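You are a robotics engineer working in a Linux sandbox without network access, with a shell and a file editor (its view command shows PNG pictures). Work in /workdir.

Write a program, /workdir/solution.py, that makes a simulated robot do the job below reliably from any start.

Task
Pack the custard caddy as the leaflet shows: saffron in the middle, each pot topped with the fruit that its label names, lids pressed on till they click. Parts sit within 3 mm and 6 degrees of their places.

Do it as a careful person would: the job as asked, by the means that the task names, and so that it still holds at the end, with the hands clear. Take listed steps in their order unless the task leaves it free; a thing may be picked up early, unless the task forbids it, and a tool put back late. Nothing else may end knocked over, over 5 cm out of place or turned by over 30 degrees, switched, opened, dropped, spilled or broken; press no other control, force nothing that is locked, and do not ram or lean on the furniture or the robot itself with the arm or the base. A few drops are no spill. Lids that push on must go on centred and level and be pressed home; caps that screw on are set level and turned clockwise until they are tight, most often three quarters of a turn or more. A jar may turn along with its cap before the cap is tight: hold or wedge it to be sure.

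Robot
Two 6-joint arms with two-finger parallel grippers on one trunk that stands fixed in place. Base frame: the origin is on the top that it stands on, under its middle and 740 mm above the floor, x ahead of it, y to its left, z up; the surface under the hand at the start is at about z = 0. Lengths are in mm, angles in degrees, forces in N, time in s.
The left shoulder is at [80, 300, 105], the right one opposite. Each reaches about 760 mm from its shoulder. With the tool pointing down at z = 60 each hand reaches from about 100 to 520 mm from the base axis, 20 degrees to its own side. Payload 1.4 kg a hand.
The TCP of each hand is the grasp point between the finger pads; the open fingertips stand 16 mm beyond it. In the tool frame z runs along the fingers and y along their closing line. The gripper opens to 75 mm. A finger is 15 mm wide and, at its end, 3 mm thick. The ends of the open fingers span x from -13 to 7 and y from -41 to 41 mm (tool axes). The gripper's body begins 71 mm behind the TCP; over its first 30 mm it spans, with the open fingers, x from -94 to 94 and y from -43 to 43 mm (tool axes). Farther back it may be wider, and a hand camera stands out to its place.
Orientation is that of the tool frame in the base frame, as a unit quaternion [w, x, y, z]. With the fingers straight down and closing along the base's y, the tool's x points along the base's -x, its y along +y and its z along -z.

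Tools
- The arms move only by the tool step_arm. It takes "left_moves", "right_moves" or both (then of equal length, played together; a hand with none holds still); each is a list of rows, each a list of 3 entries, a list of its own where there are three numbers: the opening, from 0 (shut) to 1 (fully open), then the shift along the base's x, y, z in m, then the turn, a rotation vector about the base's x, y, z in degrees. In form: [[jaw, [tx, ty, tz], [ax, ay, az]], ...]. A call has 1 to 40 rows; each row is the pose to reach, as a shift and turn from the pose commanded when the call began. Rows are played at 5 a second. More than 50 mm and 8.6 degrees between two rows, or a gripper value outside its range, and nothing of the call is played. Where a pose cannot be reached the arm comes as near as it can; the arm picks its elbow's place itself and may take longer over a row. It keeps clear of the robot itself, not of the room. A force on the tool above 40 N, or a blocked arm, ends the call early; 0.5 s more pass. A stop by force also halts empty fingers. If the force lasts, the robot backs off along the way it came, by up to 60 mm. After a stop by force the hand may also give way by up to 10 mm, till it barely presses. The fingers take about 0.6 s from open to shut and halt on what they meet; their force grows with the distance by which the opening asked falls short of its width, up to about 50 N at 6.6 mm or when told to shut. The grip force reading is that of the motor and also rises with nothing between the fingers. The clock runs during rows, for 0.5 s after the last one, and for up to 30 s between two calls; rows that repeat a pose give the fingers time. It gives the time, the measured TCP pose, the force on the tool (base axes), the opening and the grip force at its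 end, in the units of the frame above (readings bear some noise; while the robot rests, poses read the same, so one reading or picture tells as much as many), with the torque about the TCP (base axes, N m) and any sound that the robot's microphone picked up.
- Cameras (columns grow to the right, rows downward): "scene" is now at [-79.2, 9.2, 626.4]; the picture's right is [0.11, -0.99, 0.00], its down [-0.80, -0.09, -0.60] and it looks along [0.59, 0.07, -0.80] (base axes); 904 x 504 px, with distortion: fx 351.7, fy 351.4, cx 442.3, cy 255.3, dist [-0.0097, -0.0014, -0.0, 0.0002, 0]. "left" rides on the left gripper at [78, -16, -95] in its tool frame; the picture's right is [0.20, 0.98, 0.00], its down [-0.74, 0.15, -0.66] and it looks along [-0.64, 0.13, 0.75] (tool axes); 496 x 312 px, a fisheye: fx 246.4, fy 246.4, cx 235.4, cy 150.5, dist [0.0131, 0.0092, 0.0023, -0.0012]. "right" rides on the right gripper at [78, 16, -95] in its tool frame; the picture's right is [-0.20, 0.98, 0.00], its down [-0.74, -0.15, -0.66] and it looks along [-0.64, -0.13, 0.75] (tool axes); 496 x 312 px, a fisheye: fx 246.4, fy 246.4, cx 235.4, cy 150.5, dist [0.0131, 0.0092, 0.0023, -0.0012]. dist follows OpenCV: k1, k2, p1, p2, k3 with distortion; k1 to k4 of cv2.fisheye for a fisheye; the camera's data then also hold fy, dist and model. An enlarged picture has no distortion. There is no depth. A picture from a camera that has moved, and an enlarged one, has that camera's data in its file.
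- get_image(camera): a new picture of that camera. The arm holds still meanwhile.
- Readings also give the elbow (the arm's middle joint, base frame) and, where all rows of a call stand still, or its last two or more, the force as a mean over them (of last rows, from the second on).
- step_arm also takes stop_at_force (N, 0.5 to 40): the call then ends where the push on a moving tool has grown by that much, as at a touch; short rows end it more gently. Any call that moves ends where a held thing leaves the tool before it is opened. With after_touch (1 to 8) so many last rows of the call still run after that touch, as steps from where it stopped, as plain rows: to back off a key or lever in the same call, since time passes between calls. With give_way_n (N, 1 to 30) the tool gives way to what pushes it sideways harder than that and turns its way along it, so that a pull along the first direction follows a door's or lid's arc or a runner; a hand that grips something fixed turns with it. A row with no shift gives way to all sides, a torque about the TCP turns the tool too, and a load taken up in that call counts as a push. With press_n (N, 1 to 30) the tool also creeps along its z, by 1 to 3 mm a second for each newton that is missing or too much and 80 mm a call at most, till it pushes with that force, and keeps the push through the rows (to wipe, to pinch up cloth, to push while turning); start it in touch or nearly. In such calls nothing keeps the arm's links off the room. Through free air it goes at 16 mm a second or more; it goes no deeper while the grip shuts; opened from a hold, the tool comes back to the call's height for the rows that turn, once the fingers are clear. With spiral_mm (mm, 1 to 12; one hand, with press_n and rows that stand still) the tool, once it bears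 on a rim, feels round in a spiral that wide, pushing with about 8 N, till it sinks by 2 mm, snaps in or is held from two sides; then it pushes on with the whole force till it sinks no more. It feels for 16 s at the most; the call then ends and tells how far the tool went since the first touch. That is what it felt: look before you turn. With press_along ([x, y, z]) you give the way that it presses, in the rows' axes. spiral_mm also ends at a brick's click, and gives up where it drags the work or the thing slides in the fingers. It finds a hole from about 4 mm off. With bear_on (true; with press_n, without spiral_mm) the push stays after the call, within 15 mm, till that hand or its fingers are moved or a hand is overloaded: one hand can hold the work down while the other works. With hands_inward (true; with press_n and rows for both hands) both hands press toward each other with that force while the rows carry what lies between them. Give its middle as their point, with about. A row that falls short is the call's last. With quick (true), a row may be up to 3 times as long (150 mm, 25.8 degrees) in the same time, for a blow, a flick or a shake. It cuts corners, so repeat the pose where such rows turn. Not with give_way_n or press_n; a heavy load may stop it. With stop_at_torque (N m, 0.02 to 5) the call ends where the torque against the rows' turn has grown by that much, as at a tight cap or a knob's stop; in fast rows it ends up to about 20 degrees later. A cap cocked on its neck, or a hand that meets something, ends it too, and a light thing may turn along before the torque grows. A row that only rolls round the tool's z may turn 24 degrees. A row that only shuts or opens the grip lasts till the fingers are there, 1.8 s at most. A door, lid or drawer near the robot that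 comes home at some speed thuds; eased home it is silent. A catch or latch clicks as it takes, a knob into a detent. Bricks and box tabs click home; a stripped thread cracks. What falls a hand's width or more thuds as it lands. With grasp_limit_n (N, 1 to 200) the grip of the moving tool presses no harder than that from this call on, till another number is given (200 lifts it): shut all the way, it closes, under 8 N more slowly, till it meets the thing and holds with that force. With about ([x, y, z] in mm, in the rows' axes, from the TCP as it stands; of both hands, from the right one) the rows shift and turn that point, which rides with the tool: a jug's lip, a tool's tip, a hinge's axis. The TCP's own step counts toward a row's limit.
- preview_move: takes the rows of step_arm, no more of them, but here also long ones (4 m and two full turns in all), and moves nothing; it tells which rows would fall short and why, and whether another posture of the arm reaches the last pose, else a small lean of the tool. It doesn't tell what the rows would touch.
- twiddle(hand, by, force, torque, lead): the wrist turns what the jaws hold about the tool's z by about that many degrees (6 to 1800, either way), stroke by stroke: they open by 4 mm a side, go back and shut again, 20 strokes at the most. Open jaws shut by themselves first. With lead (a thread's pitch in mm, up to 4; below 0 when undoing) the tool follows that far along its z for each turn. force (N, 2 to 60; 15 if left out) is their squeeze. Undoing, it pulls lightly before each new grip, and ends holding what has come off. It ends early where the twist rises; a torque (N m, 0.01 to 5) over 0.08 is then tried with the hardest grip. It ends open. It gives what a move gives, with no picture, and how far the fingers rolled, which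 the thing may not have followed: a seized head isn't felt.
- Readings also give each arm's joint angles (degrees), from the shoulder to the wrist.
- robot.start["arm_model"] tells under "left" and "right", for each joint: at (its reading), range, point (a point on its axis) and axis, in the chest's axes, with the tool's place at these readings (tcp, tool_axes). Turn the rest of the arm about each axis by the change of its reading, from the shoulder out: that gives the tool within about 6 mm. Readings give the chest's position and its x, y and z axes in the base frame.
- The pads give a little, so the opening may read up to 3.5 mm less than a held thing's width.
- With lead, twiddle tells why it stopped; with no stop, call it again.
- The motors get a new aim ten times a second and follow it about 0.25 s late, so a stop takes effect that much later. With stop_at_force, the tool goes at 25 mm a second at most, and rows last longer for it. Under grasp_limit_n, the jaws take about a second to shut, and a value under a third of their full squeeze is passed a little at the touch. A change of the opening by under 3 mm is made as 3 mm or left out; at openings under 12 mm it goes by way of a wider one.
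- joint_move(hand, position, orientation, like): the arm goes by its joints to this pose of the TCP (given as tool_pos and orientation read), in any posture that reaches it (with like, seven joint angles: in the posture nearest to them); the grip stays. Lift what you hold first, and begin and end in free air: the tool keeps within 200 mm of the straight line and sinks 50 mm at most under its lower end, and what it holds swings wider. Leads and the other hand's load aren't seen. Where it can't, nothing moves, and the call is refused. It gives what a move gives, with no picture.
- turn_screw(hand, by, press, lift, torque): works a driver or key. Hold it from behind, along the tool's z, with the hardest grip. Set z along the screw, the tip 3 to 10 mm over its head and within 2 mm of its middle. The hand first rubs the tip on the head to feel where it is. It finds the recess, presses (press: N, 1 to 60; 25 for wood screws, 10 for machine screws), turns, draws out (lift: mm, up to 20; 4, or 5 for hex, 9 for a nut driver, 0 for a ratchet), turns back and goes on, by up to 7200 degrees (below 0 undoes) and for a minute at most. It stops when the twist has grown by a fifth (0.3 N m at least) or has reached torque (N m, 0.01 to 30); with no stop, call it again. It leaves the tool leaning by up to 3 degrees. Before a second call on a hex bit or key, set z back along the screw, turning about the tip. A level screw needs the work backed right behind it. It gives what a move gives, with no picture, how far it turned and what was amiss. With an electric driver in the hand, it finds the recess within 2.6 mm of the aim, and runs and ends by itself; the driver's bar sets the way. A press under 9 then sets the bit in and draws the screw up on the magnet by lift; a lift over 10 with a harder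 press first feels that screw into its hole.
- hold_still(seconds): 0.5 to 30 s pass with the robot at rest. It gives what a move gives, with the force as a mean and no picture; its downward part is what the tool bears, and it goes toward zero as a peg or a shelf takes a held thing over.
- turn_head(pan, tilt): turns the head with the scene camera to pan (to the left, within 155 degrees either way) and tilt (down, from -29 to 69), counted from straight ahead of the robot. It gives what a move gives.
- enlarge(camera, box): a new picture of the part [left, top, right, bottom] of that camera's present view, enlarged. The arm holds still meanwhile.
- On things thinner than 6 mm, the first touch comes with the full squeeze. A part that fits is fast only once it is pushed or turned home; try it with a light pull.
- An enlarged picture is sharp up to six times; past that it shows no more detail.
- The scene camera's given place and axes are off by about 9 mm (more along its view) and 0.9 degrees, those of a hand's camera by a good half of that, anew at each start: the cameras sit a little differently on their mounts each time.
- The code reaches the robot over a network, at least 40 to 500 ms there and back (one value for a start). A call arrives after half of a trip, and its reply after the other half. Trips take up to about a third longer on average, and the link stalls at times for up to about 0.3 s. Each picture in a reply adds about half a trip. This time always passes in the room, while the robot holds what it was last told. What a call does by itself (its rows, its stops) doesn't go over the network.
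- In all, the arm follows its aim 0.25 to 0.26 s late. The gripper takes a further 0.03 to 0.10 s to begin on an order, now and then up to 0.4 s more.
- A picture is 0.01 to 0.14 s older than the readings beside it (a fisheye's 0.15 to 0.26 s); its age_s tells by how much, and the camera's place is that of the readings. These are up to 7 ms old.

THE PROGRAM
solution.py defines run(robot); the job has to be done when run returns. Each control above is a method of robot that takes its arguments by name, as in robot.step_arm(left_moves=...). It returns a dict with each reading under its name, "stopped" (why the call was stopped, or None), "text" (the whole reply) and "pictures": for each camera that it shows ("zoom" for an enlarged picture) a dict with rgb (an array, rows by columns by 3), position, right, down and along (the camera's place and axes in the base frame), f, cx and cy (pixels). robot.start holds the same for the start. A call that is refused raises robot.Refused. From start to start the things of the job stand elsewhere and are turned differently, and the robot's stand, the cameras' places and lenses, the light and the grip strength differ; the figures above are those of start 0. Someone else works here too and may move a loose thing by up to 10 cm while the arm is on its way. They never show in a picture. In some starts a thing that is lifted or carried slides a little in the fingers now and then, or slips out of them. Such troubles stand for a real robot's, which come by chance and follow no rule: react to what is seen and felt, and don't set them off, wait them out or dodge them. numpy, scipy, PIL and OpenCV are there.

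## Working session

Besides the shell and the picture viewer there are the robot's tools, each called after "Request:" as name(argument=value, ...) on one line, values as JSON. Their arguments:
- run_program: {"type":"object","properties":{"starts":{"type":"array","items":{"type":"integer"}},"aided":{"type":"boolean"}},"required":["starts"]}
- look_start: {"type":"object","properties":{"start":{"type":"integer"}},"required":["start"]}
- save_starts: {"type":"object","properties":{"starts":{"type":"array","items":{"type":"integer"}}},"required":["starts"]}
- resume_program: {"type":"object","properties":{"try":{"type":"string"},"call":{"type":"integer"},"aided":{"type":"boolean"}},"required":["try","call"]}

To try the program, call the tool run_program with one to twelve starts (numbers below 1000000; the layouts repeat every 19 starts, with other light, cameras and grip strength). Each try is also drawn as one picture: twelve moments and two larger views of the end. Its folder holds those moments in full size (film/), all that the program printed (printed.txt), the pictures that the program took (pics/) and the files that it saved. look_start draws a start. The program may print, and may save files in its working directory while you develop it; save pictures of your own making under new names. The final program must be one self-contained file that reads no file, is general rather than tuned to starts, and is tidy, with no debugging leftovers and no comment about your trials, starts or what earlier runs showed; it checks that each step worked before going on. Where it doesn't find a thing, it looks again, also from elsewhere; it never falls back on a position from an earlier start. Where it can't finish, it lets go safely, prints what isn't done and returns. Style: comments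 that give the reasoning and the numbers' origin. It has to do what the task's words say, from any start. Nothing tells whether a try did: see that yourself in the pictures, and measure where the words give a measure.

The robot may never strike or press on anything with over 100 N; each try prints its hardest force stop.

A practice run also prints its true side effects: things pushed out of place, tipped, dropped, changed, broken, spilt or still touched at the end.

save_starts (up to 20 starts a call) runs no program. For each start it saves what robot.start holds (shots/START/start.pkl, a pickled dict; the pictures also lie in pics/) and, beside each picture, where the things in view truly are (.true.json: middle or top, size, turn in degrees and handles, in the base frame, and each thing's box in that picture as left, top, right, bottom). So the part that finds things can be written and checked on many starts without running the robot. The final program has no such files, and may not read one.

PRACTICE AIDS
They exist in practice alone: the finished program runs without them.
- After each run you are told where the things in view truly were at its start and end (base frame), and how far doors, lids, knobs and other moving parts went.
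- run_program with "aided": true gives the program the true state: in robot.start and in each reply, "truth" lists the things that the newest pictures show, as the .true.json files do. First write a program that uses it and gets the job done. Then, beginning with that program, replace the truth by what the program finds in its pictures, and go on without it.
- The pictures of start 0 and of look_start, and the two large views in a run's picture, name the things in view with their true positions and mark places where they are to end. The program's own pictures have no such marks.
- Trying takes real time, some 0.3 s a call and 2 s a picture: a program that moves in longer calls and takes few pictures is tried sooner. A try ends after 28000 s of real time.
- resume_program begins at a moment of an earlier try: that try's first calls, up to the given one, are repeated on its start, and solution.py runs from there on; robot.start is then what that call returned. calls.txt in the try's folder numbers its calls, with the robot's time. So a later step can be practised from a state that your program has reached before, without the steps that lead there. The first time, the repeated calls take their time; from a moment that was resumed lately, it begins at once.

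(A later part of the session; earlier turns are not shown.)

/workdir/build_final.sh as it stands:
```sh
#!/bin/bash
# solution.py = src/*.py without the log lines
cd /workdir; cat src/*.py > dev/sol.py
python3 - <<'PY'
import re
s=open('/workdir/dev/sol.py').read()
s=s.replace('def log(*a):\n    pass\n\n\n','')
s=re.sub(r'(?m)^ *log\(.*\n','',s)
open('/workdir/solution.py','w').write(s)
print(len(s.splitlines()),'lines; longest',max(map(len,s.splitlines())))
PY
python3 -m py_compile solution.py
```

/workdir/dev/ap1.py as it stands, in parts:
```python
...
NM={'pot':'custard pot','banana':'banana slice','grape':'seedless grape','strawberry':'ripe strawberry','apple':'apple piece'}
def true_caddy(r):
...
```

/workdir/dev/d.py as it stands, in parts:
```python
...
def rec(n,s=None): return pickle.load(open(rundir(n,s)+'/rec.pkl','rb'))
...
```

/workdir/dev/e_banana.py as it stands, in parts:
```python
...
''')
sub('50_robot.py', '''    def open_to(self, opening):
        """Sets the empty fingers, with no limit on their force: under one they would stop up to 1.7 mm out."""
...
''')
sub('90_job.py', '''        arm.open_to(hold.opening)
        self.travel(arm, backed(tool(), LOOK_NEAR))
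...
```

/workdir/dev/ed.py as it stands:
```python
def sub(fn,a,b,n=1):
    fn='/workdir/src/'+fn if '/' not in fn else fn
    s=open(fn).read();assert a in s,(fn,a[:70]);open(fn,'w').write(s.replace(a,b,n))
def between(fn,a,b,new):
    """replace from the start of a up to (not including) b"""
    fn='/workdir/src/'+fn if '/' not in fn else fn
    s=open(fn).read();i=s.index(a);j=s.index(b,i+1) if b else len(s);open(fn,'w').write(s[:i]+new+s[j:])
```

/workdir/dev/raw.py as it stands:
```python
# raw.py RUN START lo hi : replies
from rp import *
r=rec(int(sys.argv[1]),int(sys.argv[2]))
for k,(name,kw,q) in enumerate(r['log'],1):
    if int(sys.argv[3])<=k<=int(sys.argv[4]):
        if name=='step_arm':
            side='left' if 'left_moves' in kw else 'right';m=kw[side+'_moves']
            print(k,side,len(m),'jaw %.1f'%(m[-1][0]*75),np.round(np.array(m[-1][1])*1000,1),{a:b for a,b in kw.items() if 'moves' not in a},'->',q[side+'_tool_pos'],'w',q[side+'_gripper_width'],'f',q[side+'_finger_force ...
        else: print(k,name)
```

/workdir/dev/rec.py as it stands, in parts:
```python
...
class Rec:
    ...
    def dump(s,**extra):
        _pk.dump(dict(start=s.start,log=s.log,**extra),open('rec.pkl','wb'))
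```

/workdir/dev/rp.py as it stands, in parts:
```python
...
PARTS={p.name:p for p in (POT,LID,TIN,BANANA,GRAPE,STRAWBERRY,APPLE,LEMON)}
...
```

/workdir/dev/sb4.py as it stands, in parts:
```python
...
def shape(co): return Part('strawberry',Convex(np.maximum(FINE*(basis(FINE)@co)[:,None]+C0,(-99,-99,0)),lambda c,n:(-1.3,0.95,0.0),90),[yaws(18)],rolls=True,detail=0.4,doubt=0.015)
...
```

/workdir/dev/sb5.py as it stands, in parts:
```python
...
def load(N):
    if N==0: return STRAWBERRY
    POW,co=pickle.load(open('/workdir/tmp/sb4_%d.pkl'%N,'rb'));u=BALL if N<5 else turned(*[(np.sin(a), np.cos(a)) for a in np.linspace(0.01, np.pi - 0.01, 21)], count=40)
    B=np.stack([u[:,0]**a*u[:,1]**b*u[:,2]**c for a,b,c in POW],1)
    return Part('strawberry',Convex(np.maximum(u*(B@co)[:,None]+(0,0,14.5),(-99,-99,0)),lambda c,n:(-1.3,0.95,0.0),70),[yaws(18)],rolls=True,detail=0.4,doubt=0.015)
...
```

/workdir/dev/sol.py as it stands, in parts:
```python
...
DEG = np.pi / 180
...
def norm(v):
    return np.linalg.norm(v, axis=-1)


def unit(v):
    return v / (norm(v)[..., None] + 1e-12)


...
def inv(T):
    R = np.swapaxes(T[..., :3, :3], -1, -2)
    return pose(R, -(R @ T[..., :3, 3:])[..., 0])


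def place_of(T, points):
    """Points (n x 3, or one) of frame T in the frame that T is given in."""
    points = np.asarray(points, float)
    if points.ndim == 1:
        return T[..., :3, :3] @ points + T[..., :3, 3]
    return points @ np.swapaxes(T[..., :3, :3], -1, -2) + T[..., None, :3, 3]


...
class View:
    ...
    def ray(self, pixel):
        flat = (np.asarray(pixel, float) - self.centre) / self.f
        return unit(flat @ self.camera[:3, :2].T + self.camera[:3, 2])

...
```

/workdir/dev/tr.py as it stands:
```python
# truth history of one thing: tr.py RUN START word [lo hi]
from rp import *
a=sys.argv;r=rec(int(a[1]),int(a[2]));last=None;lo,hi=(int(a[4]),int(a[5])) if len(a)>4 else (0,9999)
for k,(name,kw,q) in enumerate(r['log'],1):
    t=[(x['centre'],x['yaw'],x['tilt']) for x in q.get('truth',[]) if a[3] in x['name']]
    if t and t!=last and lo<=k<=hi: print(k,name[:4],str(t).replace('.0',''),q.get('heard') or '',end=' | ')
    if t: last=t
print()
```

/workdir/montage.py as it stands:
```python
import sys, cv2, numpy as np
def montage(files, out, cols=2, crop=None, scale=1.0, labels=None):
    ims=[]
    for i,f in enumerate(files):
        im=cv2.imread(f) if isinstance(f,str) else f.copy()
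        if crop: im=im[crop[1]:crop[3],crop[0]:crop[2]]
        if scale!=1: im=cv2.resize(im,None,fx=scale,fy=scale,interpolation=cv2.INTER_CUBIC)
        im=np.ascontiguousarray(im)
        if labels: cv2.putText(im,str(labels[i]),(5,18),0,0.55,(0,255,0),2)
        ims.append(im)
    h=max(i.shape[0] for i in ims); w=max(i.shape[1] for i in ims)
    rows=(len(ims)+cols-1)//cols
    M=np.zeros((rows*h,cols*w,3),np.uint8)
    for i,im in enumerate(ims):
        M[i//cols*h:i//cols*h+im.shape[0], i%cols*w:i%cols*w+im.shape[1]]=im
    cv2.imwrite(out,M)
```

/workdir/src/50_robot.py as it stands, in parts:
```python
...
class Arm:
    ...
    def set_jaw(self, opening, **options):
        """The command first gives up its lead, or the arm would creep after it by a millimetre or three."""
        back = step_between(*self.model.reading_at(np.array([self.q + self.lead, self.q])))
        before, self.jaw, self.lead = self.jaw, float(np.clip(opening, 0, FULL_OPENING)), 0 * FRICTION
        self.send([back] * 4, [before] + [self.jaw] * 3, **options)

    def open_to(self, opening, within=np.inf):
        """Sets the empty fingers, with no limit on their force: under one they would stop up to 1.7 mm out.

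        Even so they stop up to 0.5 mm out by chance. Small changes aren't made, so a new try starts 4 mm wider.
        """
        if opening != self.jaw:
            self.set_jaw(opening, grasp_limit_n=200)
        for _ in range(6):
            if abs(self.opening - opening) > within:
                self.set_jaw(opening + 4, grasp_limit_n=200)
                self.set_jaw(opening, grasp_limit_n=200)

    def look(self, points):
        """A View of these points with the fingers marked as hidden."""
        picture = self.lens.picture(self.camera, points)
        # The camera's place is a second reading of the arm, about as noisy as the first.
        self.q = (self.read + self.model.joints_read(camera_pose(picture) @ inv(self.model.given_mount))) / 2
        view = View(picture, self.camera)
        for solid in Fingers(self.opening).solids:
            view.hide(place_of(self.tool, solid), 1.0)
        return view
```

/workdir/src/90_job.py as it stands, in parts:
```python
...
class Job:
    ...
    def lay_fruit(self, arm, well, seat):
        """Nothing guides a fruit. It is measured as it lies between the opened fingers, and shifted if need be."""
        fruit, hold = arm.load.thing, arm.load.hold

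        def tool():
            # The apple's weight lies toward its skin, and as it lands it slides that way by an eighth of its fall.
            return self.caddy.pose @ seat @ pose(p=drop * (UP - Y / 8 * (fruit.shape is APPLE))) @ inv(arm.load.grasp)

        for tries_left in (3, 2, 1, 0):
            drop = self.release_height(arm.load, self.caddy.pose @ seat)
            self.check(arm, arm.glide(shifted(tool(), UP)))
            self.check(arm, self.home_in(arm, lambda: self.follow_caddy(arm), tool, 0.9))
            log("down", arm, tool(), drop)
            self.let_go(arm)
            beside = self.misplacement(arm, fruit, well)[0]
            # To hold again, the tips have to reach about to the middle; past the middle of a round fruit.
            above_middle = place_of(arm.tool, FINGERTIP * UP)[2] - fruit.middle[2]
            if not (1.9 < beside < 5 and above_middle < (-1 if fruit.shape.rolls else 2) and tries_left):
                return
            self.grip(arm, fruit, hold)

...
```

```bash
cd /workdir/dev; cat score.py ap1.py; python3 - <<'EOF'
from d import *
for d in sorted(glob.glob('/workdir/runs/071_start*')):
    log=pickle.load(open(d+'/rec.pkl','rb'))['log'];o={'left':[],'right':[]}
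    for name,kw,rep in (l[:3] for l in log):
        if name=='step_arm' and kw.get('grasp_limit_n')==200:
            side='left' if 'left_moves' in kw else 'right';jaw=kw[side+'_moves'][-1][0]*75
            if jaw<74: o[side].append(round(rep[side+'_gripper_width']-jaw,1))
    print(d[-3:],o)
EOF
```

```text
# end errors from the last truths of aided runs: score.py RUN
from ap1 import *
import glob
n=int(sys.argv[1]);np.set_printoptions(precision=1,suppress=True,linewidth=200)
for d in sorted(glob.glob('/workdir/runs/%03d_start*'%n),key=lambda d:int(d.split('start')[1])):
    s=int(d.split('start')[1]);r=rec(n,s);last={}
    for name,kw,q in r['log']:
        for x in q.get('truth') or []: last[x['name']]=x
    try: C=true_caddy(r)
    except Exception: print(s,'?');continue
    o=[]
    for nm,w in WELLS.items():
        x=last[NM[nm]];e=place_of(inv(C),x['centre'])[:2]-w;o.append('%s %.1f%s%s'%(nm[:3],norm(e),' t%d'%x['tilt'] if x['tilt']>3 else '',' y%d'%((x['yaw']-yaw_of(C)/DEG+180)%360-180) if nm in('apple','strawberry') else ''))
    print(s,len(r['log']),' | '.join(o))
from rp import *
import re
NM={'pot':'custard pot','banana':'banana slice','grape':'seedless grape','strawberry':'ripe strawberry','apple':'apple piece'}
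def true_caddy(r):
    "caddy pose from all packed things at the end (averages out the rounding)"
    last={}
    for name,kw,q in r['log']:
        t=q.get('truth') or []
        if sum(x['name']=='custard pot' for x in t)==4 and any(x['name']=='custard caddy' for x in t): last=t
    c=[x for x in last if x['name']=='custard caddy'][0];T=standing(*c['centre'][:2],0,c['yaw']*DEG)@pose(p=(0,2.5,0))
    P=np.array([x['centre'][:2]+[0] for x in last if x['name'] in('custard pot','saffron tin','dome lid','custard caddy')],float)
    L=place_of(inv(T),P);W=np.round(L/50)*50;W[[x['name']=='custard caddy' for x in last if x['name'] in('custard pot','saffron tin','dome lid','custard caddy')]]=(0,-2.5,0)
    ok=norm(L-W)<3
    s=least_squares(lambda z:(place_of(T@standing(z[0],z[1],0,z[2]),W[ok])-P[ok])[:,:2].ravel(),np.zeros(3)).x
    return T@standing(s[0],s[1],0,s[2])
if __name__=='__main__':
  for n,s in [(29,s) for s in (0,5,7,9,10,11)]+[(27,s) for s in (1,2,3,8)]:
    r=rec(n,s);C=true_caddy(r);L=r['L'];caddy=None
    for i,(t,k,nm,e) in enumerate(L):
        if t=='caddy': caddy=e['pose']
        if t=='in hand': hand=(k,e)
        if t=='placed' and nm==sys.argv[1]:
            part=PARTS[nm];mid=place_of(e['pose'],part.solid.middle);loc=place_of(inv(caddy),mid);w=np.r_[np.sign(loc[:2])*50,0]
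            def tru(k):
                th=[x for x in r['log'][k-1][2].get('truth',[]) if x['name']==NM[nm]]
                return (place_of(inv(C),th[0]['centre'])-w).round(1) if th else None
            ray=unit(place_of(inv(caddy),e['camera'][:3,3])-loc)
            ko=max(j for j in range(1,k) if r['log'][j-1][0]=='step_arm' and any(kw[-1][0]>0 and all(abs(np.array(kw[-1][1]))==0) for kk,kw in r['log'][j-1][1].items() if 'moves' in kk))
            print(n,s,k,'before',tru(ko-1),'true',tru(k),'seen',(loc-w).round(1),'elev %.0f az %.0f'%(np.arcsin(ray[2])/DEG,np.arctan2(ray[1],ray[0])/DEG))
352 {'left': [0.0, -0.5, -1.5, 0.2, 0.1, -0.5], 'right': [0.0, -1.2]}
353 {'left': [0.1, 0.4, -0.2, -0.2], 'right': [0.4, -0.7]}
354 {'left': [0.1, 0.3, -0.3, 0.1], 'right': [0.1, -1.2]}
355 {'left': [0.0, 0.3, 0.5, 0.4, 0.3, 0.4, 0.3, 0.4, 0.3, 0.4, 0.3, 0.4, 0.3, 0.4, 0.3, 0.4], 'right': [0.0, 0.1]}
356 {'left': [-0.1, 0.6, -0.3, -0.4, -0.3, -0.4, -0.3, -0.4, -0.3, -0.4, -0.3, -0.4, -0.3, -0.4, -0.3, 0.2], 'right': [-0.1, -0.1, -0.3, 0.0]}
357 {'left': [0.0, 0.3, -0.1], 'right': [0.0, 0.5, 0.2]}
358 {'left': [0.0, 0.5, 0.4, 0.5, 0.4, 0.5, 0.4, 0.5, 0.4, 0.5, 0.4, 0.5, 0.4, 0.5], 'right': [0.4, 0.0, 0.0, 0.6, -1.4, -0.3, -0.3, -0.3, -0.3, -0.3, -0.3, -0.3, -0.3, -0.3, -0.3, -0.3, -0.3, -0.3]}
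359 {'left': [0.1, 0.0, 0.1, -0.1, -0.2], 'right': [0.1, -0.1, 0.1, 0.0, -0.5]}
360 {'left': [-0.1, 0.2, -0.1, 0.4, 0.2, 0.4, 0.2, 0.4, 0.2, 0.4, 0.2, 0.4, 0.2, 0.4, 0.2, 0.4, 0.6, 0.4, 0.6, 0.4, 0.6, 0.4, 0.6, 0.4, 0.6, 0.4, 0.6, 0.4, 0.6], 'right': [-0.1, -0.2]}
361 {'left': [-0.1, 0.6, 0.6, 0.2], 'right': [-0.1, -0.4, -0.4, -0.2]}
365 {'left': [0.0], 'right': [0.0, -0.4, -0.2, -0.4, -0.2, -0.4, -0.2, -0.4, -0.2, -0.4, -0.2, -0.4, -0.2, -0.4, 0.0, 0.4, 0.0]}
367 {'left': [0.1, -0.3, 0.4, 0.4, 0.4, 0.4, 0.4, 0.4, 0.4, 0.4, 0.4, 0.4, 0.4, 0.4, 0.4, -0.3, -0.3, -0.3, -0.3, -0.3, -0.3, -0.3, -0.3, -0.3, -0.3, -0.3, -0.3, -0.3, -0.2], 'right': [0.0, -0.2, -0.3]}
```

```bash
cd /workdir/dev; cat > pe1.py <<'EOF'
# seen vs true position of fruit in the pot, near and top views
from ap1 import *
import glob,re
rows=[]
for n in (61,62,67,68,69,70,71):
  for d in sorted(glob.glob('/workdir/runs/%03d_start*'%n)):
    s=int(d.split('start')[1]);r=rec(n,s)
    try: C=true_caddy(r)
    except Exception: continue
    L=r['L'];caddy=None
    tl=[l for l in open(d+'/trace.txt')]
    sh={int(l.split()[0]):(float(l.split()[4]),float(l.split()[6])) for l in tl if l.split()[1:3]==['caddy','caddy']}
    for i,(t,k,nm,e) in enumerate(L):
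        if t=='caddy': caddy=e['pose'];kc=k
        if t=='placed' and nm in('banana','grape','strawberry','apple'):
            part=PARTS[nm];mid=place_of(e['pose'],part.solid.middle);loc=place_of(inv(caddy),mid);w=np.r_[np.sign(loc[:2])*50,0]
            tru=r['log'][k-1][2].get('truth',[]) or []
            th=[x for x in tru if x['name']==NM[nm]];c=[x for x in tru if x['name']=='custard caddy']
            if not th: continue
            if c and norm(np.array(c[0]['centre'][:2])-place_of(C,(0,-2.5,0))[:2])>2: continue
            true=place_of(inv(C),th[0]['centre'])-w
            eye=place_of(inv(caddy),e['camera'][:3,3]);ray=unit(eye-loc)
            rows.append((n,s,k,nm,norm(eye-loc),np.arcsin(ray[2])/DEG,np.arctan2(ray[1],ray[0])/DEG,sh[kc],e['score'],(loc-w)[:2],true[:2],ray))
pickle.dump(rows,open('/workdir/tmp/pe1.pkl','wb'))
EOF
time python3 pe1.py; cat > pe2.py <<'EOF'
from d import *
np.set_printoptions(precision=2,suppress=True,linewidth=200)
rows=pickle.load(open('/workdir/tmp/pe1.pkl','rb'))
for nm in('banana','grape','strawberry','apple'):
  for near in (True,False):
    R=[r for r in rows if r[3]==nm and (r[4]<150)==near and norm(r[10])<6 and r[8]>0.3]
    E=np.array([r[9]-r[10] for r in R]);h=np.array([unit(r[11][:2]) for r in R])
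    al=(E*h).sum(1);ac=E[:,0]*h[:,1]-E[:,1]*h[:,0]
    print(nm,'near' if near else 'top',len(R),'mean',E.mean(0),'along %.2f+-%.2f across %.2f+-%.2f'%(al.mean(),al.std(),ac.mean(),ac.std()),'max',np.sort(norm(E))[-4:],'elev %.0f'%np.mean([r[5] for r in R]))
    for r,e in zip(R,E):
        if norm(e)>1.9: print('   ',r[:3],'d %.0f el %.0f az %.0f'%r[4:7],r[7],'sc %.2f'%r[8],'seen',r[9],'true',r[10])
EOF
python3 pe2.py
```

```text
banana near 77 mean [-0.25 -0.33] along 0.56+-0.74 across 0.13+-0.41 max [1.96 2.08 2.35 2.88] elev 41
    (70, 341, 540) d 134 el 20 az -7 (0.75, 0.24) sc 0.79 seen [-0.05  0.18] true [ 2.29 -0.05]
    (70, 341, 685) d 143 el 44 az -25 (0.75, 0.44) sc 0.56 seen [-4.79 -1.92] true [-2.71 -2.04]
    (71, 353, 291) d 126 el 33 az -125 (0.85, 0.23) sc 0.87 seen [ 1.07 -0.15] true [1.77 1.68]
    (71, 356, 303) d 129 el 3 az -164 (0.56, 0.07) sc 0.87 seen [-0.51  0.31] true [2.23 1.21]
banana top 112 mean [-0.45 -0.12] along 0.20+-0.81 across 0.07+-0.94 max [2.91 4.14 5.76 5.97] elev 72
    (70, 341, 463) d 158 el 85 az 62 (0.61, 0.24) sc 0.42 seen [-4.76  7.04] true [-0.7   2.96]
    (70, 341, 512) d 168 el 82 az -84 (0.75, 0.38) sc 0.41 seen [-1.96  5.58] true [-0.7   2.96]
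    (70, 341, 544) d 164 el 84 az 113 (0.59, 0.27) sc 0.56 seen [6.08 1.64] true [ 2.29 -0.05]
    (70, 341, 689) d 170 el 82 az 62 (0.62, 0.23) sc 0.42 seen [-8.66 -2.51] true [-2.71 -2.04]
grape near 92 mean [ 0.02 -0.27] along 0.10+-0.66 across 0.24+-0.46 max [1.51 1.68 1.7  2.21] elev 42
    (71, 352, 381) d 128 el 39 az -44 (0.73, 0.36) sc 0.90 seen [ 1.61 -2.07] true [ 0.05 -0.51]
grape top 123 mean [ 0.03 -0.17] along -0.19+-0.49 across 0.11+-0.51 max [1.37 1.41 1.43 1.47] elev 79
strawberry near 86 mean [ 0.22 -0.19] along 0.31+-0.67 across 0.01+-0.61 max [1.83 1.86 2.13 2.26] elev 42
    (69, 334, 306) d 139 el 40 az -87 (0.91, 0.28) sc 0.79 seen [-0.27 -1.32] true [-2.03 -2.52]
    (71, 361, 264) d 125 el 38 az -53 (0.87, 0.27) sc 0.81 seen [ 0.64 -0.59] true [-0.83  1.13]
strawberry top 136 mean [ 0.28 -0.15] along 0.15+-0.60 across 0.02+-0.58 max [1.67 1.85 1.95 2.03] elev 76
    (68, 325, 552) d 170 el 71 az -37 (0.69, 0.49) sc 0.61 seen [2.74 0.01] true [0.81 0.64]
    (68, 325, 767) d 169 el 71 az -40 (0.66, 0.45) sc 0.67 seen [ 0.65 -0.94] true [-1.2  -0.34]
apple near 78 mean [-0.16  0.19] along -0.21+-0.60 across 0.26+-0.40 max [1.32 1.5  1.65 2.08] elev 40
    (68, 321, 384) d 135 el 37 az -80 (0.86, 0.24) sc 0.83 seen [-0.52 -1.37] true [-0.75  0.7 ]
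apple top 149 mean [-0.18 -0.11] along 0.14+-0.56 across 0.16+-0.47 max [1.36 1.37 1.4  1.42] elev 71
real	0m10.057s
user	0m7.427s
sys	0m0.471s
```

```bash
cd /workdir/dev; cat > e_banana2.py <<'EOF'
from ed import *
between('50_robot.py', '''        Even so they stop up to 0.5 mm out by chance.''', '''    def look(self, points):''', '''        Even so they stop up to 0.5 mm out, which a second order makes up for. Small changes aren't
        made, so it is given from 4 mm wider.
        """
        if opening != self.jaw:
            self.set_jaw(opening, grasp_limit_n=200)
        if abs(self.opening - opening) > within:
            self.set_jaw(opening + 4, grasp_limit_n=200)
            self.set_jaw(opening - (self.opening - self.jaw), grasp_limit_n=200)

''')
sub('90_job.py', '''            if not (1.9 < beside < 5 and above_middle < (-1 if fruit.shape.rolls else 2) and tries_left):
                return
''', '''            in_reach = above_middle < (-1 if fruit.shape.rolls else 2)
            well_opened = abs(arm.opening - hold.width - hold.play) < hold.exact
            if not (1.9 < beside < 5 and in_reach and well_opened and tries_left):
                return
''')
EOF
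python3 e_banana2.py; cd ..; awk 'length > 120' src/*.py; sed -n 198,214p src/50_robot.py; cd dev; awk '$1>=360 && $1<=500' ../runs/071_start358/trace.txt | cut -c1-200 | grep -v " caddy caddy"
```

```text
        self.send([back] * 4, [before] + [self.jaw] * 3, **options)

    def open_to(self, opening, within=np.inf):
        """Sets the empty fingers, with no limit on their force: under one they would stop up to 1.7 mm out.

        Even so they stop up to 0.5 mm out, which a second order makes up for. Small changes aren't
        made, so it is given from 4 mm wider.
        """
        if opening != self.jaw:
            self.set_jaw(opening, grasp_limit_n=200)
        if abs(self.opening - opening) > within:
            self.set_jaw(opening + 4, grasp_limit_n=200)
            self.set_jaw(opening - (self.opening - self.jaw), grasp_limit_n=200)

    def look(self, points):
        """A View of these points with the fingers marked as hidden."""
        picture = self.lens.picture(self.camera, points)
361 placed grape sc 0.86 sh 1.00 d [-0.3  0.5  0. ] [0.  0.  2.5] tilt 0 (0.86 0.91) TRUE tilt 0 z [55.0, 77.0] local [ 49.6 -51.   66. ] yaw -126 seen [ 50.4 -50.5  65.9] yaw -118
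365 placed grape sc 0.95 sh 1.00 d [-0.2  0.5  0. ] [ 0.   0.  -8.4] tilt 0 (0.95 0.95) TRUE tilt 0 z [55.0, 77.0] local [ 49.6 -51.   66. ] yaw -126 seen [ 50.3 -50.5  65.9] yaw -126
365 plan banana banana cost 10.3 left final (True, True, 0) lean 22 at [245. 255.  14.]
370 inspect banana sc 0.87 sh 1.00 d [-0.4 -0.5  1.8] [-0.4  0.6 -0.2] tilt 29
370 seeds [-0.49, -0.05, 0.87]
384 inspect banana sc 0.83 sh 1.00 d [-0.1  0.5 -0.2] [-0.2 -0.7 -0.2] tilt 30
389 inspect banana sc 0.76 sh 1.00 d [-0.2 -1.   0.2] [-0.3 -0.6 -0.2] tilt 31
389 before grip [ 1.5  1.3 -0.7] [0.3 0.8 0.1] F [-0.2, 0.0, -1.1] w 48.4   
390 gripped w 27.6 f 0.5
392 in hand banana sc 0.72 sh 0.77 d [-0.2 -0.3 -0.5] [0.6 0.1 0.4] tilt 31 (0.72 0.73)
396 in hand banana sc 0.70 sh 0.71 d [ 0.2  0.1 -0. ] [-0.4 -0.   0. ] tilt 0 (0.70 0.73)
399 in hand banana sc 0.71 sh 0.69 d [ 0.2  0.1 -0. ] [-0.4  0.1  0. ] tilt 0 (0.71 0.71)
406 TROUBLE the left arm was stopped: something is in its way
424 survey cad[322,-112,14] ban[176,62,8] lem[383,58,20] lid[360,-554,21] lid[425,-374,31] lid[360,-447,31] lid[325,-374,31]
430 pinpoint banana [176.  62.   8.] t0 -> t1 value 0.82 TRUE off [-2. -1. -0.] t0
434 placed apple sc 0.91 sh 1.00 d [ 0.2  0.9 -0. ] [0.6 0.4 0.4] tilt 1 (0.91 0.91) TRUE tilt 0 z [55.0, 77.0] local [-49.8  50.   66. ] yaw 0 seen [-50.1  49.   65.9] yaw 0
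437 placed strawberry sc 0.78 sh 1.00 d [ 0.4 -0.4 -0. ] [ 0.   0.  -1.8] tilt 0 (0.78 0.79) TRUE tilt 0 z [55.0, 84.0] local [-50.6 -49.2  69. ] yaw 0 seen [-50.3 -49.7  69.6] yaw -2
440 placed grape sc 0.81 sh 1.00 d [ 0.5  0.1 -0.4] [ 0.   0.  50.2] tilt 0 (0.56 0.81) TRUE tilt 0 z [55.0, 77.0] local [ 49.6 -51.   66. ] yaw -126 seen [ 49.5 -50.1  65.5] yaw 50
443 placed pot sc 0.70 sh 0.91 d [-0.5  0.2  0.5] [ 0.6 -0.4  0. ] tilt 1 (0.70 0.70) TRUE tilt 0 z [11.0, 64.0] local [51.3 50.3 38. ] yaw -90 seen [50.7 49.9 38.1] yaw -0
446 placed tin sc 0.76 sh 1.00 d [ 0.1 -0.4  0.1] [ 0.   0.1 -0. ] tilt 0 (0.76 0.76) TRUE tilt 0 z [11.0, 50.0] local [-0.2  1.5 31. ] yaw 42 seen [-0.1  0.4 30.5] yaw 0
446 plan banana banana cost 6.6 right final (True, True, 0) lean 0 at [176.  62.   8.]
449 inspect banana sc 0.75 sh 1.00 d [-1.2  0.4  1.2] [-0.7  0.5  1.6] tilt 0
449 seeds [-0.0, -0.0, 1.0]
463 inspect banana sc 0.75 sh 1.00 d [-0.2  0.   0.2] [ 0.1 -0.2  0. ] tilt 0
468 inspect banana sc 0.72 sh 1.00 d [-0.1 -0.1  0.2] [-0.   0.2  0. ] tilt 0
468 before grip [0.2 1.2 1. ] [ 0.3 -0.3  0.1] F [1.0, 1.4, 1.2] w 47.6   
469 gripped w 26.9 f 1.6
471 in hand banana sc 0.85 sh 0.70 d [ 0.5 -0.   0.2] [-1.1 -2.1 -0.1] tilt 2 (0.85 0.85)
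473 in hand banana sc 0.88 sh 0.71 d [ 0.3 -0.3  0.2] [-2. -1.  0.] tilt 0 (0.88 0.88)
476 in hand banana sc 0.91 sh 0.73 d [ 0.3 -0.3  0.2] [-2.  -0.8  0. ] tilt 1 (0.91 0.89)
479 down [-0.6 -0.3  0.8] [ 0.1 -0.  -0.3] F [0.2, -0.3, 1.2] w 26.9 3.5  
482 placed banana sc 0.75 sh 0.97 d [-0.5 -0.6  0. ] [-1.3 -0.7 -0. ] tilt 2 (0.75 0.78) TRUE tilt 0 z [55.0, 71.0] local [50.3 50.2 63. ] yaw -104 seen [50.4 50.6 63.2] yaw 140
486 placed banana sc 0.87 sh 1.00 d [-0.3 -0.8  0. ] [0.6 0.4 0. ] tilt 1 (0.87 0.87) TRUE tilt 0 z [55.0, 71.0] local [50.3 50.2 63. ] yaw -104 seen [50.3 50.8 63.2] yaw 140
486 plan lid strawberry cost 4.0 right final (True, True, 0) lean 8 at [ 325. -374.   31.]
489 inspect lid sc 0.67 sh 1.00 d [-0.5 -1.1 -0.3] [-0.4  0.1 -0. ] tilt 0
491 inspect lid sc 0.71 sh 1.00 d [-0.4  0.1 -0.3] [ 0.1  0.2 -0. ] tilt 0
494 inspect lid sc 0.59 sh 1.00 d [-0.3  0.3  0.1] [ 0.2  0.  -0. ] tilt 0
494 before grip [-0.9  0.2 -0.3] [-0.2 -0.  -0.1] F [-0.1, 1.3, 0.3] w 74.8   
495 gripped w 57.9 f 5.2
497 in hand lid sc 0.58 sh 0.87 d [ 0.3 -0.3  0.3] [-0.3 -0.4  0. ] tilt 0 (0.58 0.58)
500 in hand lid sc 0.56 sh 0.87 d [0.3 0.3 0.4] [ 0.3  0.  -0. ] tilt 1 (0.56 0.56)
```

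```bash
cd /workdir/dev; for s in 359 361; do echo == $s; grep -n -B12 TROUBLE ../runs/071_start$s/trace.txt | cut -c1-190 | grep -v " caddy caddy"; done
```

```text
== 359
19-58 calibrated right fingers 0.91 resid [0.4 0.2 0.9 0.5 0.4 1.  0.3 0.8]
20-58 plan tin middle cost 3.8 right final (True, True, 0) lean 8 at [198. 130.  25.]
21-62 inspect tin sc 0.39 sh 1.00 d [ 1.5  4.1 -2.5] [ 5.5 -5.  -1.7] tilt 29
22-64 inspect tin sc 0.18 sh 1.00 d [-2.4  1.1  1.9] [-1.9  1.   0.4] tilt 27
23-65 inspect tin sc 0.16 sh 1.00 d [0.5 6.8 1.8] [13.8 -8.5 -3. ] tilt 45
24:65 TROUBLE the tin isn't where it was
--
97-211 in hand pot sc 0.65 sh 0.75 d [0.1 0.  0.1] [-0. -0.  0.] tilt 0 (0.65 0.65)
99-218 above [-0.6 -0.6 -0.6] [ 0.  -0.1 -0.2] F [-0.4, 2.2, -2.0] w 54.9   
100-219 down [ 0.4 -0.1  1.4] [-0.2  0.  -0. ] F [0.2, 0.6, 2.5] w 54.9   
102-223 placed pot sc 0.61 sh 0.77 d [-0.3 -0.3 -0. ] [-0.2 -0.3 -0. ] tilt 0 (0.61 0.62) TRUE tilt 0 z [11.0, 64.0] local [-50.  -51.5  38. ] yaw 24 seen [-49.7 -50.3  37.7] yaw -40
103-223 plan apple apple cost 12.8 left final (True, False, 1) lean 30 at [ 152. -161.   11.]
104-226 inspect apple sc 0.49 sh 1.00 d [0.1 4.8 3.4] [ 11.6 -23.7  28.7] tilt 27
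105-230 inspect apple sc 0.72 sh 1.00 d [ 0.2 -4.2 -4.4] [-11.5  24.  -29.1] tilt 1
106-234 inspect apple sc 0.51 sh 1.00 d [-1.8 -1.1  1.5] [-0.6  0.2  0. ] tilt 0
107-236 inspect apple sc 0.86 sh 1.00 d [1.9 0.8 0.4] [0.7 0.  0.3] tilt 1
108:247 TROUBLE something is in the fingers' way at the apple
--
120-285 placed tin sc 0.73 sh 1.00 d [ 0.1 -0.4 -0.3] [-0.5  0.4  0. ] tilt 1 (0.73 0.77) TRUE tilt 0 z [11.0, 50.0] local [-1.  -0.5 31. ] yaw 27 seen [ 0.4  0.  30.1] yaw 0
121-285 plan apple apple cost 20.9 right final (False, False, 6) lean 8 at [ 154. -164.    8.]
122-289 inspect apple sc 0.73 sh 1.00 d [ 2.   0.3 -1.1] [0.2 0.6 0. ] tilt 1
123-291 inspect apple sc 0.76 sh 1.00 d [ 1.  -0.4  0.9] [0.2 0.6 0.1] tilt 1
124-298 inspect apple sc 0.87 sh 0.89 d [-0.5  0.2  1.9] [-0.6 -0.2  0.2] tilt 1
125-298 before grip [-0.7 -0.9 -4. ] [ 0.3  0.5 -0.1] F [-0.6, -0.7, 2.7] w 30.1   
126-299 gripped w 22.0 f 5.3
127-301 in hand apple sc 0.82 sh 0.69 d [0.3 0.1 0.2] [ 1.   0.2 -0.2] tilt 2 (0.82 0.83)
128-305 plan apple apple cost 8.5 left final (True, False, 0) lean 22 at [ 270. -180.   21.]
129-309 inspect apple sc 0.54 sh 1.00 d [-2.5 -1.4 -0.3] [ 0.4  0.1 -8.9] tilt 0
130-311 inspect apple sc 0.80 sh 1.00 d [0.9 0.9 0.7] [0.6 0.5 0.3] tilt 1
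131:316 TROUBLE something is in the fingers' way at the apple
== 361
147-286 in hand banana sc 0.82 sh 0.69 d [ 0.2 -0.1 -0.1] [-1.3  0.6  0. ] tilt 0 (0.82 0.82)
151-295 down [0.4 0.1 1.4] [ 0.1 -0.2 -0.1] F [-1.6, 1.1, -0.5] w 27.4 5.0  
153-298 placed banana sc 0.75 sh 1.00 d [ 0.6 -0.1  0. ] [-0.2 -0.5 -0. ] tilt 1 (0.75 0.78) TRUE tilt 0 z [55.0, 71.0] local [49.2 49.9 63. ] yaw -38 seen [50.  50.6 63.1] yaw 155
155-302 placed banana sc 0.77 sh 1.00 d [0.3 0.6 0. ] [ 0.3 -0.3  0. ] tilt 0 (0.77 0.77) TRUE tilt 0 z [55.0, 71.0] local [49.2 49.9 63. ] yaw -38 seen [49.3 50.2 63.2] yaw 155
156-302 plan grape grape cost 7.7 right final (True, True, 1) lean 22 at [ 504. -236.   11.]
157-306 inspect grape sc 0.82 sh 1.00 d [ 1.5  1.4 -0.4] [0.  0.  0.3] tilt 0
158-309 inspect grape sc 0.92 sh 1.00 d [-0.9 -1.8  1.7] [0.  0.  2.5] tilt 0
159:318 TROUBLE something is in the fingers' way at the grape
```

```bash
cd /workdir/dev; python3 raw.py 71 358 395 412 | cut -c1-200; python3 tr.py 71 358 banana 395 412; python3 raw.py 71 361 309 320 | cut -c1-200; python3 raw.py 71 359 309 318 | cut -c1-200; python3 raw.py 71 359 236 248 | cut -c1-200
```

```text
395 left 10 jaw 0.0 [-55.8 -98.3 -17.1] {} -> [269.4, -133.5, 95.0] w 27.6 f 1.1 F [-0.6, 3.4, -1.1]  
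396 enlarge
397 enlarge
398 left 4 jaw 0.0 [-1.2 -0.2 -8.4] {} -> [267.1, -131.8, 82.2] w 27.6 f 0.8 F [1.0, -1.4, 0.6]  
399 enlarge
400 enlarge
401 left 3 jaw 0.0 [ 2.  -1.3 -8.2] {} -> [268.9, -135.2, 80.8] w 27.6 f 0.5 F [0.1, 0.8, 0.4]  
402 left 3 jaw 0.0 [-1.6  3.  -1.7] {} -> [267.9, -133.1, 74.9] w 27.6 f 0.8 F [0.8, -0.2, 1.0]  
403 left 3 jaw 0.0 [ 0.6 -0.6  4. ] {} -> [268.4, -132.8, 75.0] w 27.6 f 1.1 F [0.0, -0.3, -1.2]  
404 left 3 jaw 0.0 [-0.4 -0.4  4. ] {} -> [267.4, -133.7, 79.8] w 27.6 f 0.4 F [0.1, 0.1, -1.3]  
405 left 3 jaw 0.0 [ 1.1  0.7 -1.2] {} -> [268.0, -133.1, 79.4] w 27.6 f 1.7 F [1.9, -7.3, 1.0]  
406 left 3 jaw 0.0 [-1.1 -0.1 -7. ] {} -> [267.9, -133.2, 77.9] w 27.6 f 0.8 F [0.0, 0.5, -0.4]  
407 left 9 jaw 0.0 [ 0.6 -0.6 47.8] {} -> [268.0, -132.8, 124.4] w 27.6 f 1.5 F [-0.1, 2.0, -0.4]  
408 left 21 jaw 0.0 [ -7.4 132.6   1.2] {} -> [261.1, -1.5, 121.1] w 27.6 f 1.0 F [0.4, -1.6, 0.3]  
409 left 21 jaw 0.0 [-59.5  63.3   3.5] {} -> [201.3, 61.7, 126.1] w 27.6 f 0.9 F [1.9, -3.2, 1.0]  
410 left 21 jaw 0.0 [-20.9  14.2 -12.7] {} -> [180.7, 78.0, 116.7] w 27.6 f 0.9 F [-1.5, -0.4, 0.2]  
411 left 5 jaw 0.0 [ -4.2   1.3 -68.7] {} -> [176.9, 77.9, 48.8] w 27.6 f 0.3 F [0.7, 0.5, 0.4]  
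412 left 6 jaw 0.0 [  0.9   1.5 -23.2] {} -> [175.6, 79.2, 23.8] w 27.6 f 1.4 F [-0.1, -1.6, 1.2]  
395 step [([262, -158, 85], -111, 1)]  | 398 step [([260, -157, 72], -112, 2)]  | 400 enla [([259, -157, 72], -112, 2)]  | 401 step [([260, -161, 71], -112, 2)]  | 402 step [([260, -158, 65], -111, 2)]  | 404 step [([260, -159, 70], -111, 2)]  | 405 step [([260, -158, 69], -111, 2)]  | 406 step [([260, -158, 68], -111, 2)]  | 407 step [([260, -158, 114], -111, 2)]  | 408 step [([256, -25, 107], -36, 21)]  | 409 step [([196, 44, 109], 43, 22)]  | 410 step [([171, 62, 101], 117, 6)]  | 411 step [([169, 63, 33], 117, 6)]  | 412 step [([167, 64, 8], 118, 2)]  | 
309 enlarge
310 right 6 jaw 43.0 [  4.2  -4.4 -28.3] {} -> [493.4, -258.3, 36.8] w 42.6 f 0.1 F [-1.0, 0.1, 1.1]  
311 right 3 jaw 43.0 [0.4 0.5 4.5] {} -> [493.1, -259.0, 35.2] w 42.6 f 0.0 F [0.2, 0.5, 0.0]  
312 right 3 jaw 43.0 [1.2 1.3 6.2] {} -> [493.2, -258.4, 39.4] w 42.6 f 0.1 F [-0.2, -0.1, -0.5]  
313 right 5 jaw 43.0 [  3.1  -2.1 -28.1] {} -> [497.6, -259.2, 24.7] w 42.6 f 0.0 F [0.1, 0.9, 3.6]  
314 right 3 jaw 43.0 [ 1.  -0.4 -4.7] {} -> [497.6, -259.4, 24.6] w 42.6 f 0.1 F [-0.7, 1.3, 5.6]  
315 right 3 jaw 43.0 [ 1.  -0.2 -4.6] {} -> [497.4, -259.3, 24.5] w 42.6 f 0.0 F [-0.4, 1.6, 6.5]  
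316 right 3 jaw 43.0 [ 3.3 -0.7 -2.8] {} -> [497.7, -259.4, 24.4] w 42.6 f 0.0 F [-4.5, 0.4, 7.4]  
317 right 3 jaw 43.0 [-3.4  0.8 13.7] {} -> [497.5, -259.3, 24.9] w 42.6 f 0.0 F [-0.5, 0.8, 2.6]  
318 right 4 jaw 26.0 [-2.1  1.2  1.7] {'grasp_limit_n': 6} -> [497.6, -258.8, 20.0] w 24.8 f 0.0 F [0.6, 1.1, 1.2]  
319 right 18 jaw 26.0 [  0.5  -1.5 106.5] {} -> [497.9, -261.5, 126.7] w 24.8 f 0.1 F [-7.3, -0.4, -3.7]  
320 right 12 jaw 26.0 [-239.9 -111.7  204.9] {} -> [258.7, -373.9, 332.1] w 24.8 f 0.1 F [1.6, 0.5, 0.3]  
309 enlarge
310 left 4 jaw 56.0 [ 14.  -9. -48.] {} -> [267.8, -169.0, 81.9] w 56.1 f 0.0 F [2.3, -4.6, 0.9]  
311 enlarge
312 left 6 jaw 56.0 [  9.1 -12.4 -23.8] {} -> [278.3, -182.1, 57.2] w 56.1 f 0.0 F [-1.1, 2.1, -0.3]  
313 left 3 jaw 56.0 [-3.9  3.4  2.3] {} -> [274.8, -177.8, 53.9] w 56.1 f 0.0 F [0.2, -1.4, 1.1]  
314 left 3 jaw 56.0 [ 2.4 -2.8  4.7] {} -> [276.5, -179.1, 56.9] w 56.1 f 0.0 F [0.3, -0.8, -0.9]  
315 left 5 jaw 56.0 [  5.2  -6.4 -19.9] {} -> [281.3, -187.8, 45.6] w 56.1 f 0.1 F [1.5, -8.0, 1.0]  
316 left 4 jaw 39.0 [ 0.2 -1.4  5.1] {'grasp_limit_n': 6} -> [281.9, -188.7, 46.7] w 38.1 f 0.1 F [0.0, -0.3, -0.1]  
317 left 21 jaw 39.0 [-16.4  40.4  31.5] {} -> [266.4, -149.3, 76.9] w 38.1 f 0.2 F [-0.4, -0.2, 0.1]  
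318 left 21 jaw 39.0 [  9.5 515.1 254. ] {} -> [275.0, 366.6, 333.1] w 38.1 f 0.1 F [-0.3, -0.1, 0.4]  
236 enlarge
237 left 7 jaw 44.0 [ -1.4 -17.6 -29.6] {} -> [169.0, -156.8, 46.7] w 44.0 f 0.0 F [-0.8, 1.2, -0.4]  
238 left 3 jaw 44.0 [-0.3  3.2 -0.3] {} -> [169.2, -156.1, 46.2] w 44.0 f 0.2 F [0.2, 0.0, 0.9]  
239 left 3 jaw 44.0 [-0.   0.6  0.9] {} -> [169.0, -155.6, 46.1] w 44.0 f 0.1 F [-1.1, 0.6, -1.0]  
240 left 5 jaw 44.0 [ -1.9  -9.8 -15.9] {} -> [167.9, -160.4, 35.0] w 44.0 f 0.0 F [0.8, 3.4, 1.5]  
241 left 3 jaw 44.0 [-1.9  0.3 -6.3] {} -> [167.9, -163.1, 35.0] w 44.0 f 0.2 F [0.2, 1.1, 2.2]  
242 left 3 jaw 44.0 [-1.1 -0.1 -2.9] {} -> [167.7, -164.2, 34.4] w 44.0 f 0.1 F [-0.3, 3.3, 4.0]  
243 left 3 jaw 44.0 [-0.4  1.2 -1.9] {} -> [167.8, -164.2, 34.4] w 44.0 f 0.1 F [-0.7, 2.6, 4.9]  
244 left 3 jaw 44.0 [-0.9  0.9 -2.2] {} -> [167.6, -164.2, 34.3] w 44.0 f 0.1 F [0.2, 1.5, 6.4]  
245 left 3 jaw 44.0 [-0.7  1.3 -2.4] {} -> [167.7, -164.2, 34.2] w 44.0 f 0.0 F [-1.3, 1.8, 7.3]  
246 left 3 jaw 44.0 [ 4.8 -4.5 12.2] {} -> [168.1, -164.3, 34.7] w 44.0 f 0.1 F [0.2, 2.5, 2.0]  
247 left 4 jaw 39.0 [ 0.7 -2.1  5.2] {'grasp_limit_n': 6} -> [168.8, -166.1, 33.4] w 38.1 f 0.1 F [-0.3, 1.6, -0.4]  
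248 left 18 jaw 39.0 [  1.2   1.1 104.4] {} -> [169.3, -166.0, 136.1] w 38.1 f 0.0 F [-0.4, 1.3, -0.9]  
```

```bash
cd /workdir; ./build_final.sh; grep -n "log(" solution.py | grep -v np.log; sed -n 1,260p solution.py
```

```text
2538 lines; longest 120
"""Packs the custard caddy in the leaflet's order: the saffron tin, four pots, their fruits, four lids.

The scene camera finds everything to a few millimetres. That is too coarse for the seats, and the
arms' readings are degrees off, so each arm is first calibrated against the caddy, and each part
is then measured with the hand's own camera: before the grip, in the fingers, and at its seat.
All measuring is done by fitting the known shapes to the edges in enlarged pictures.

A step that doesn't work raises Trouble. The hands are then emptied and drawn back, everything
is sought anew, and the work goes on from what is found.
"""
from functools import cached_property

import cv2
import numpy as np
from numpy.polynomial.polynomial import polyval2d
from scipy.ndimage import gaussian_filter1d
from scipy.optimize import least_squares
from scipy.spatial import ConvexHull
from scipy.spatial.transform import Rotation


# ---------------------------------------------------------------------------
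# Geometry. Lengths are in mm and angles in radians; a pose is a 4 x 4 matrix.
# Most helpers also take stacks of poses.
# ---------------------------------------------------------------------------

DEG = np.pi / 180
X, Y, UP = np.eye(3)


class Trouble(Exception):
    """A step didn't work; the message says which."""


def norm(v):
    return np.linalg.norm(v, axis=-1)


def unit(v):
    return v / (norm(v)[..., None] + 1e-12)


def rot(turn):
    turn = np.asarray(turn, float)
    return Rotation.from_rotvec(turn.reshape(-1, 3)).as_matrix().reshape(turn.shape + (3,))


def rot_about(axis, angle):
    return rot(np.asarray(angle, float)[..., None] * axis)


def turn_of(R):
    return Rotation.from_matrix(R.reshape(-1, 3, 3)).as_rotvec().reshape(R.shape[:-1])


def pose(R=np.eye(3), p=(0, 0, 0)):
    R, p = np.asarray(R, float), np.asarray(p, float)
    T = np.zeros(np.broadcast_shapes(R.shape[:-2], p.shape[:-1]) + (4, 4))
    T[..., :3, :3], T[..., :3, 3], T[..., 3, 3] = R, p, 1
    return T


def inv(T):
    R = np.swapaxes(T[..., :3, :3], -1, -2)
    return pose(R, -(R @ T[..., :3, 3:])[..., 0])


def place_of(T, points):
    """Points (n x 3, or one) of frame T in the frame that T is given in."""
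    points = np.asarray(points, float)
    if points.ndim == 1:
        return T[..., :3, :3] @ points + T[..., :3, 3]
    return points @ np.swapaxes(T[..., :3, :3], -1, -2) + T[..., None, :3, 3]


def shifted(T, shift):
    return pose(T[..., :3, :3], T[..., :3, 3] + shift)


def moved(T, step):
    """T shifted by step[:3] and turned about its own origin by step[3:], in outer axes."""
    return pose(rot(step[..., 3:]) @ T[..., :3, :3], T[..., :3, 3] + step[..., :3])


def step_between(A, B):
    """The step that moves A onto B."""
    turn = turn_of(B[..., :3, :3] @ np.swapaxes(A[..., :3, :3], -1, -2))
    return np.concatenate([B[..., :3, 3] - A[..., :3, 3], turn], -1)


def standing(x, y, z, yaw=0.0):
    return pose(rot_about(UP, yaw), np.stack(np.broadcast_arrays(x, y, z), -1))


def tilt_of(T):
    return np.arccos(np.clip(T[..., 2, 2], -1, 1))


def yaw_of(T):
    return np.arctan2(T[..., 1, 0], T[..., 0, 0])


def least_turn(a, b):
    """The smallest rotation that takes direction a to direction b."""
    axis = np.cross(a, b)
    if norm(axis) < 1e-9 and a @ b < 0:
        return rot(np.pi * unit(np.cross(a, X if abs(a[0]) < 0.9 else Y)))
    return rot(unit(axis) * np.arctan2(norm(axis), a @ b))


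def tool_axes(heading, lean):
    """Fingers down and closing level, their tips swung by `lean` toward `heading`."""
    return rot_about(UP, heading) @ rot_about(Y, -np.asarray(lean)) @ np.diag([-1.0, 1.0, -1.0])


def grid(*axes):
    """All combinations of the given values, one flat array for each axis."""
    return [a.ravel() for a in np.meshgrid(*axes, indexing="ij")]


# ---------------------------------------------------------------------------
# Kinematics. The numbers are robot.start["arm_model"] turned to the posture
# with the upper arm upright and the forearm and tool level, counted from the
# foot of the first axis. The dummy third joint is left out.
# ---------------------------------------------------------------------------

FOOT = {"left": np.array([60.0, 300, 0]), "right": np.array([60.0, -300, 0])}
JOINT_AT = np.array([[0, 0, 64], [20, 0, 105], [20, 0, 369], [265, 0, 429],
                     [339.1, 0, 429], [339.1, 0, 429]])
JOINT_AXIS = np.array([UP, Y, Y, Y, UP, X])
TOOL_AT_ZERO = pose([[0, 0, 1], [0, 1, 0], [-1, 0, 0]], [505.4, 0, 385])
WRIST_IN_TOOL = place_of(inv(TOOL_AT_ZERO), JOINT_AT[5])
UPPER_ARM, FOREARM, WRIST_LINK = 264.0, np.hypot(245, 60), 74.1
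ELBOW_STRAIGHT = -np.arctan2(245, 60)
# The joints' ranges, less a few degrees for corrections; the elbow stays 14 degrees from straight.
JOINT_LOW = np.array([-140, -80, -62, -84, -80, -112]) * DEG
JOINT_HIGH = np.array([140, 110, 78, 84, 80, 112]) * DEG
# Rough link weights (N) and centres; they only shape the sag, whose size is calibrated.
LINK_WEIGHT = [0, 14.4, 9.6, 4.6, 3.9, 5.9]
LINK_CENTRE = np.array([[0, 0, 80], [20, 0, 237], [142, 0, 399], [302, 0, 429],
                        [339, 0, 429], [405, 0, 429]])


def link_poses(q):
    """How each of the six links has moved from the zero posture."""
    T, links = np.eye(4), []
    for k in range(6):
        R = rot_about(JOINT_AXIS[k], q[..., k])
        T = T @ pose(R, JOINT_AT[k] - R @ JOINT_AT[k])
        links.append(T)
    return links


def forward(q):
    return link_poses(q)[5] @ TOOL_AT_ZERO


def inverse(T):
    """Joint angles (elbow up) for tool poses. Too far away gives a straight elbow."""
    wrist = place_of(T, WRIST_IN_TOOL)
    yaw = np.arctan2(wrist[..., 1], wrist[..., 0])
    R = rot_about(UP, -yaw) @ T[..., :3, :3] @ TOOL_AT_ZERO[:3, :3].T
    pitch = np.arctan2(-R[..., 2, 0], R[..., 0, 0])
    pitch = np.where(pitch < -np.pi / 2, pitch + 2 * np.pi, pitch)
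    out = norm(wrist[..., :2]) - WRIST_LINK * np.cos(pitch) - JOINT_AT[1, 0]
    up = wrist[..., 2] + WRIST_LINK * np.sin(pitch) - JOINT_AT[1, 2]
    bend = np.arccos(np.clip((out ** 2 + up ** 2 - UPPER_ARM ** 2 - FOREARM ** 2)
                             / (2 * UPPER_ARM * FOREARM), -1, 1))
    shoulder = np.arctan2(out, up) - np.arctan2(FOREARM * np.sin(bend),
                                                UPPER_ARM + FOREARM * np.cos(bend))
    elbow = bend + ELBOW_STRAIGHT
    return np.stack([yaw, shoulder, elbow, pitch - shoulder - elbow,
                     np.arcsin(np.clip(R[..., 1, 0], -1, 1)),
                     np.arctan2(-R[..., 1, 2], R[..., 1, 1])], -1)


def gravity_torques(q):
    """The torque (N m) of the arm's own weight about each joint."""
    links = link_poses(q)
    moment, weight, torques = 0.0, 0.0, []
    for k in range(5, -1, -1):
        moment = moment + LINK_WEIGHT[k] * place_of(links[k], LINK_CENTRE[k])
        weight += LINK_WEIGHT[k]
        lever = moment - weight * place_of(links[k], JOINT_AT[k])
        torques.append(np.sum(np.cross(lever, -UP) * (links[k][..., :3, :3] @ JOINT_AXIS[k]), -1))
    return np.stack(torques[::-1], -1) / 1000


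class ArmModel:
    """Turns the motors' readings into the true tool pose, and back.

    The errors are a misplaced camera (6 numbers), the joints' zeros (6), their sag under
    load (6) and a misplaced foot (6). Before any picture each is taken to lie within SPREAD
    of USUAL: the sizes that the robot's description gives, and a sag of some tenths of a
    degree per N m in the small wrist motors.
    """

    USUAL = np.r_[np.zeros(12), np.array([0, 0.03, 0.05, 0.3, 0.3, 0]) * DEG, np.zeros(6)]
    SPREAD = np.r_[[6.0] * 3, [0.5 * DEG] * 3, np.array([1.5, 0.7, 0.8, 2.5, 1.5, 1.8]) * DEG,
                   np.array([0.01, 0.03, 0.06, 0.15, 0.15, 0.01]) * DEG,
                   [12.0, 12.0, 4.0], np.array([0.6, 0.8, 1.2]) * DEG]

    def __init__(self, side, given_mount, errors=USUAL):
        self.side, self.given_mount, self.errors = side, given_mount, errors
        self.mount = moved(given_mount, errors[:6])
        self.given_foot = pose(p=FOOT[side])
        self.foot = moved(self.given_foot, errors[18:])

    def bend(self, q):
        return self.errors[6:12] + self.errors[12:18] * gravity_torques(q)

    def joints_read(self, reading):
        return inverse(inv(self.given_foot) @ reading)

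    def reading_at(self, q):
        return self.given_foot @ forward(q)

    def tool_at(self, q):
        return self.foot @ forward(q + self.bend(q))

    def joints_for(self, tool):
        """The readings of the joints that put the tool truly at this pose."""
        q = inverse(inv(self.foot) @ tool)
        return q - self.bend(q - self.errors[6:12])

    def slack(self, tool):
        """How far the joints stay from their limits there; negative if out of reach."""
        q = self.joints_for(tool)
        room = np.minimum(q - JOINT_LOW, JOINT_HIGH - q).min(-1)
        bent = inverse(inv(self.foot) @ tool)[..., 2] > ELBOW_STRAIGHT + 10 * DEG
        return np.where(bent, room, -1.0)

    def calibrated(self, sightings, fingers):
        """The model that best explains (joint readings, true camera pose) pairs.

        `fingers` is the Fit of the tool in the camera's picture, if there is one. A pose is
        trusted to 0.5 mm and 0.15 degrees: the rounding of the readings and the joints' play.
        """
        q = np.array([s[0] for s in sightings])
        seen = np.array([s[1] for s in sightings])
        noise = np.r_[[0.5] * 3, [0.15 * DEG] * 3]

        def trial(z):
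            return ArmModel(self.side, self.given_mount, self.USUAL + z * self.SPREAD)

        def misfit(z):
            model = trial(z)
            parts = [z, (step_between(seen, model.tool_at(q) @ model.mount) / noise).ravel()]
            if fingers is not None:
                parts.append(fingers.weight @ step_between(fingers.pose, inv(model.mount)))
            return np.concatenate(parts)

        start = (self.errors - self.USUAL) / self.SPREAD
        return trial(least_squares(misfit, start, loss="soft_l1", f_scale=2.0).x)


# ---------------------------------------------------------------------------
# Fitting shapes to pictures. A shape lists samples of the edges that it shows
# to an eye, one a row: the point, the direction along the edge, a direction
# across it, and the change of colour expected on crossing that way. A colour
```

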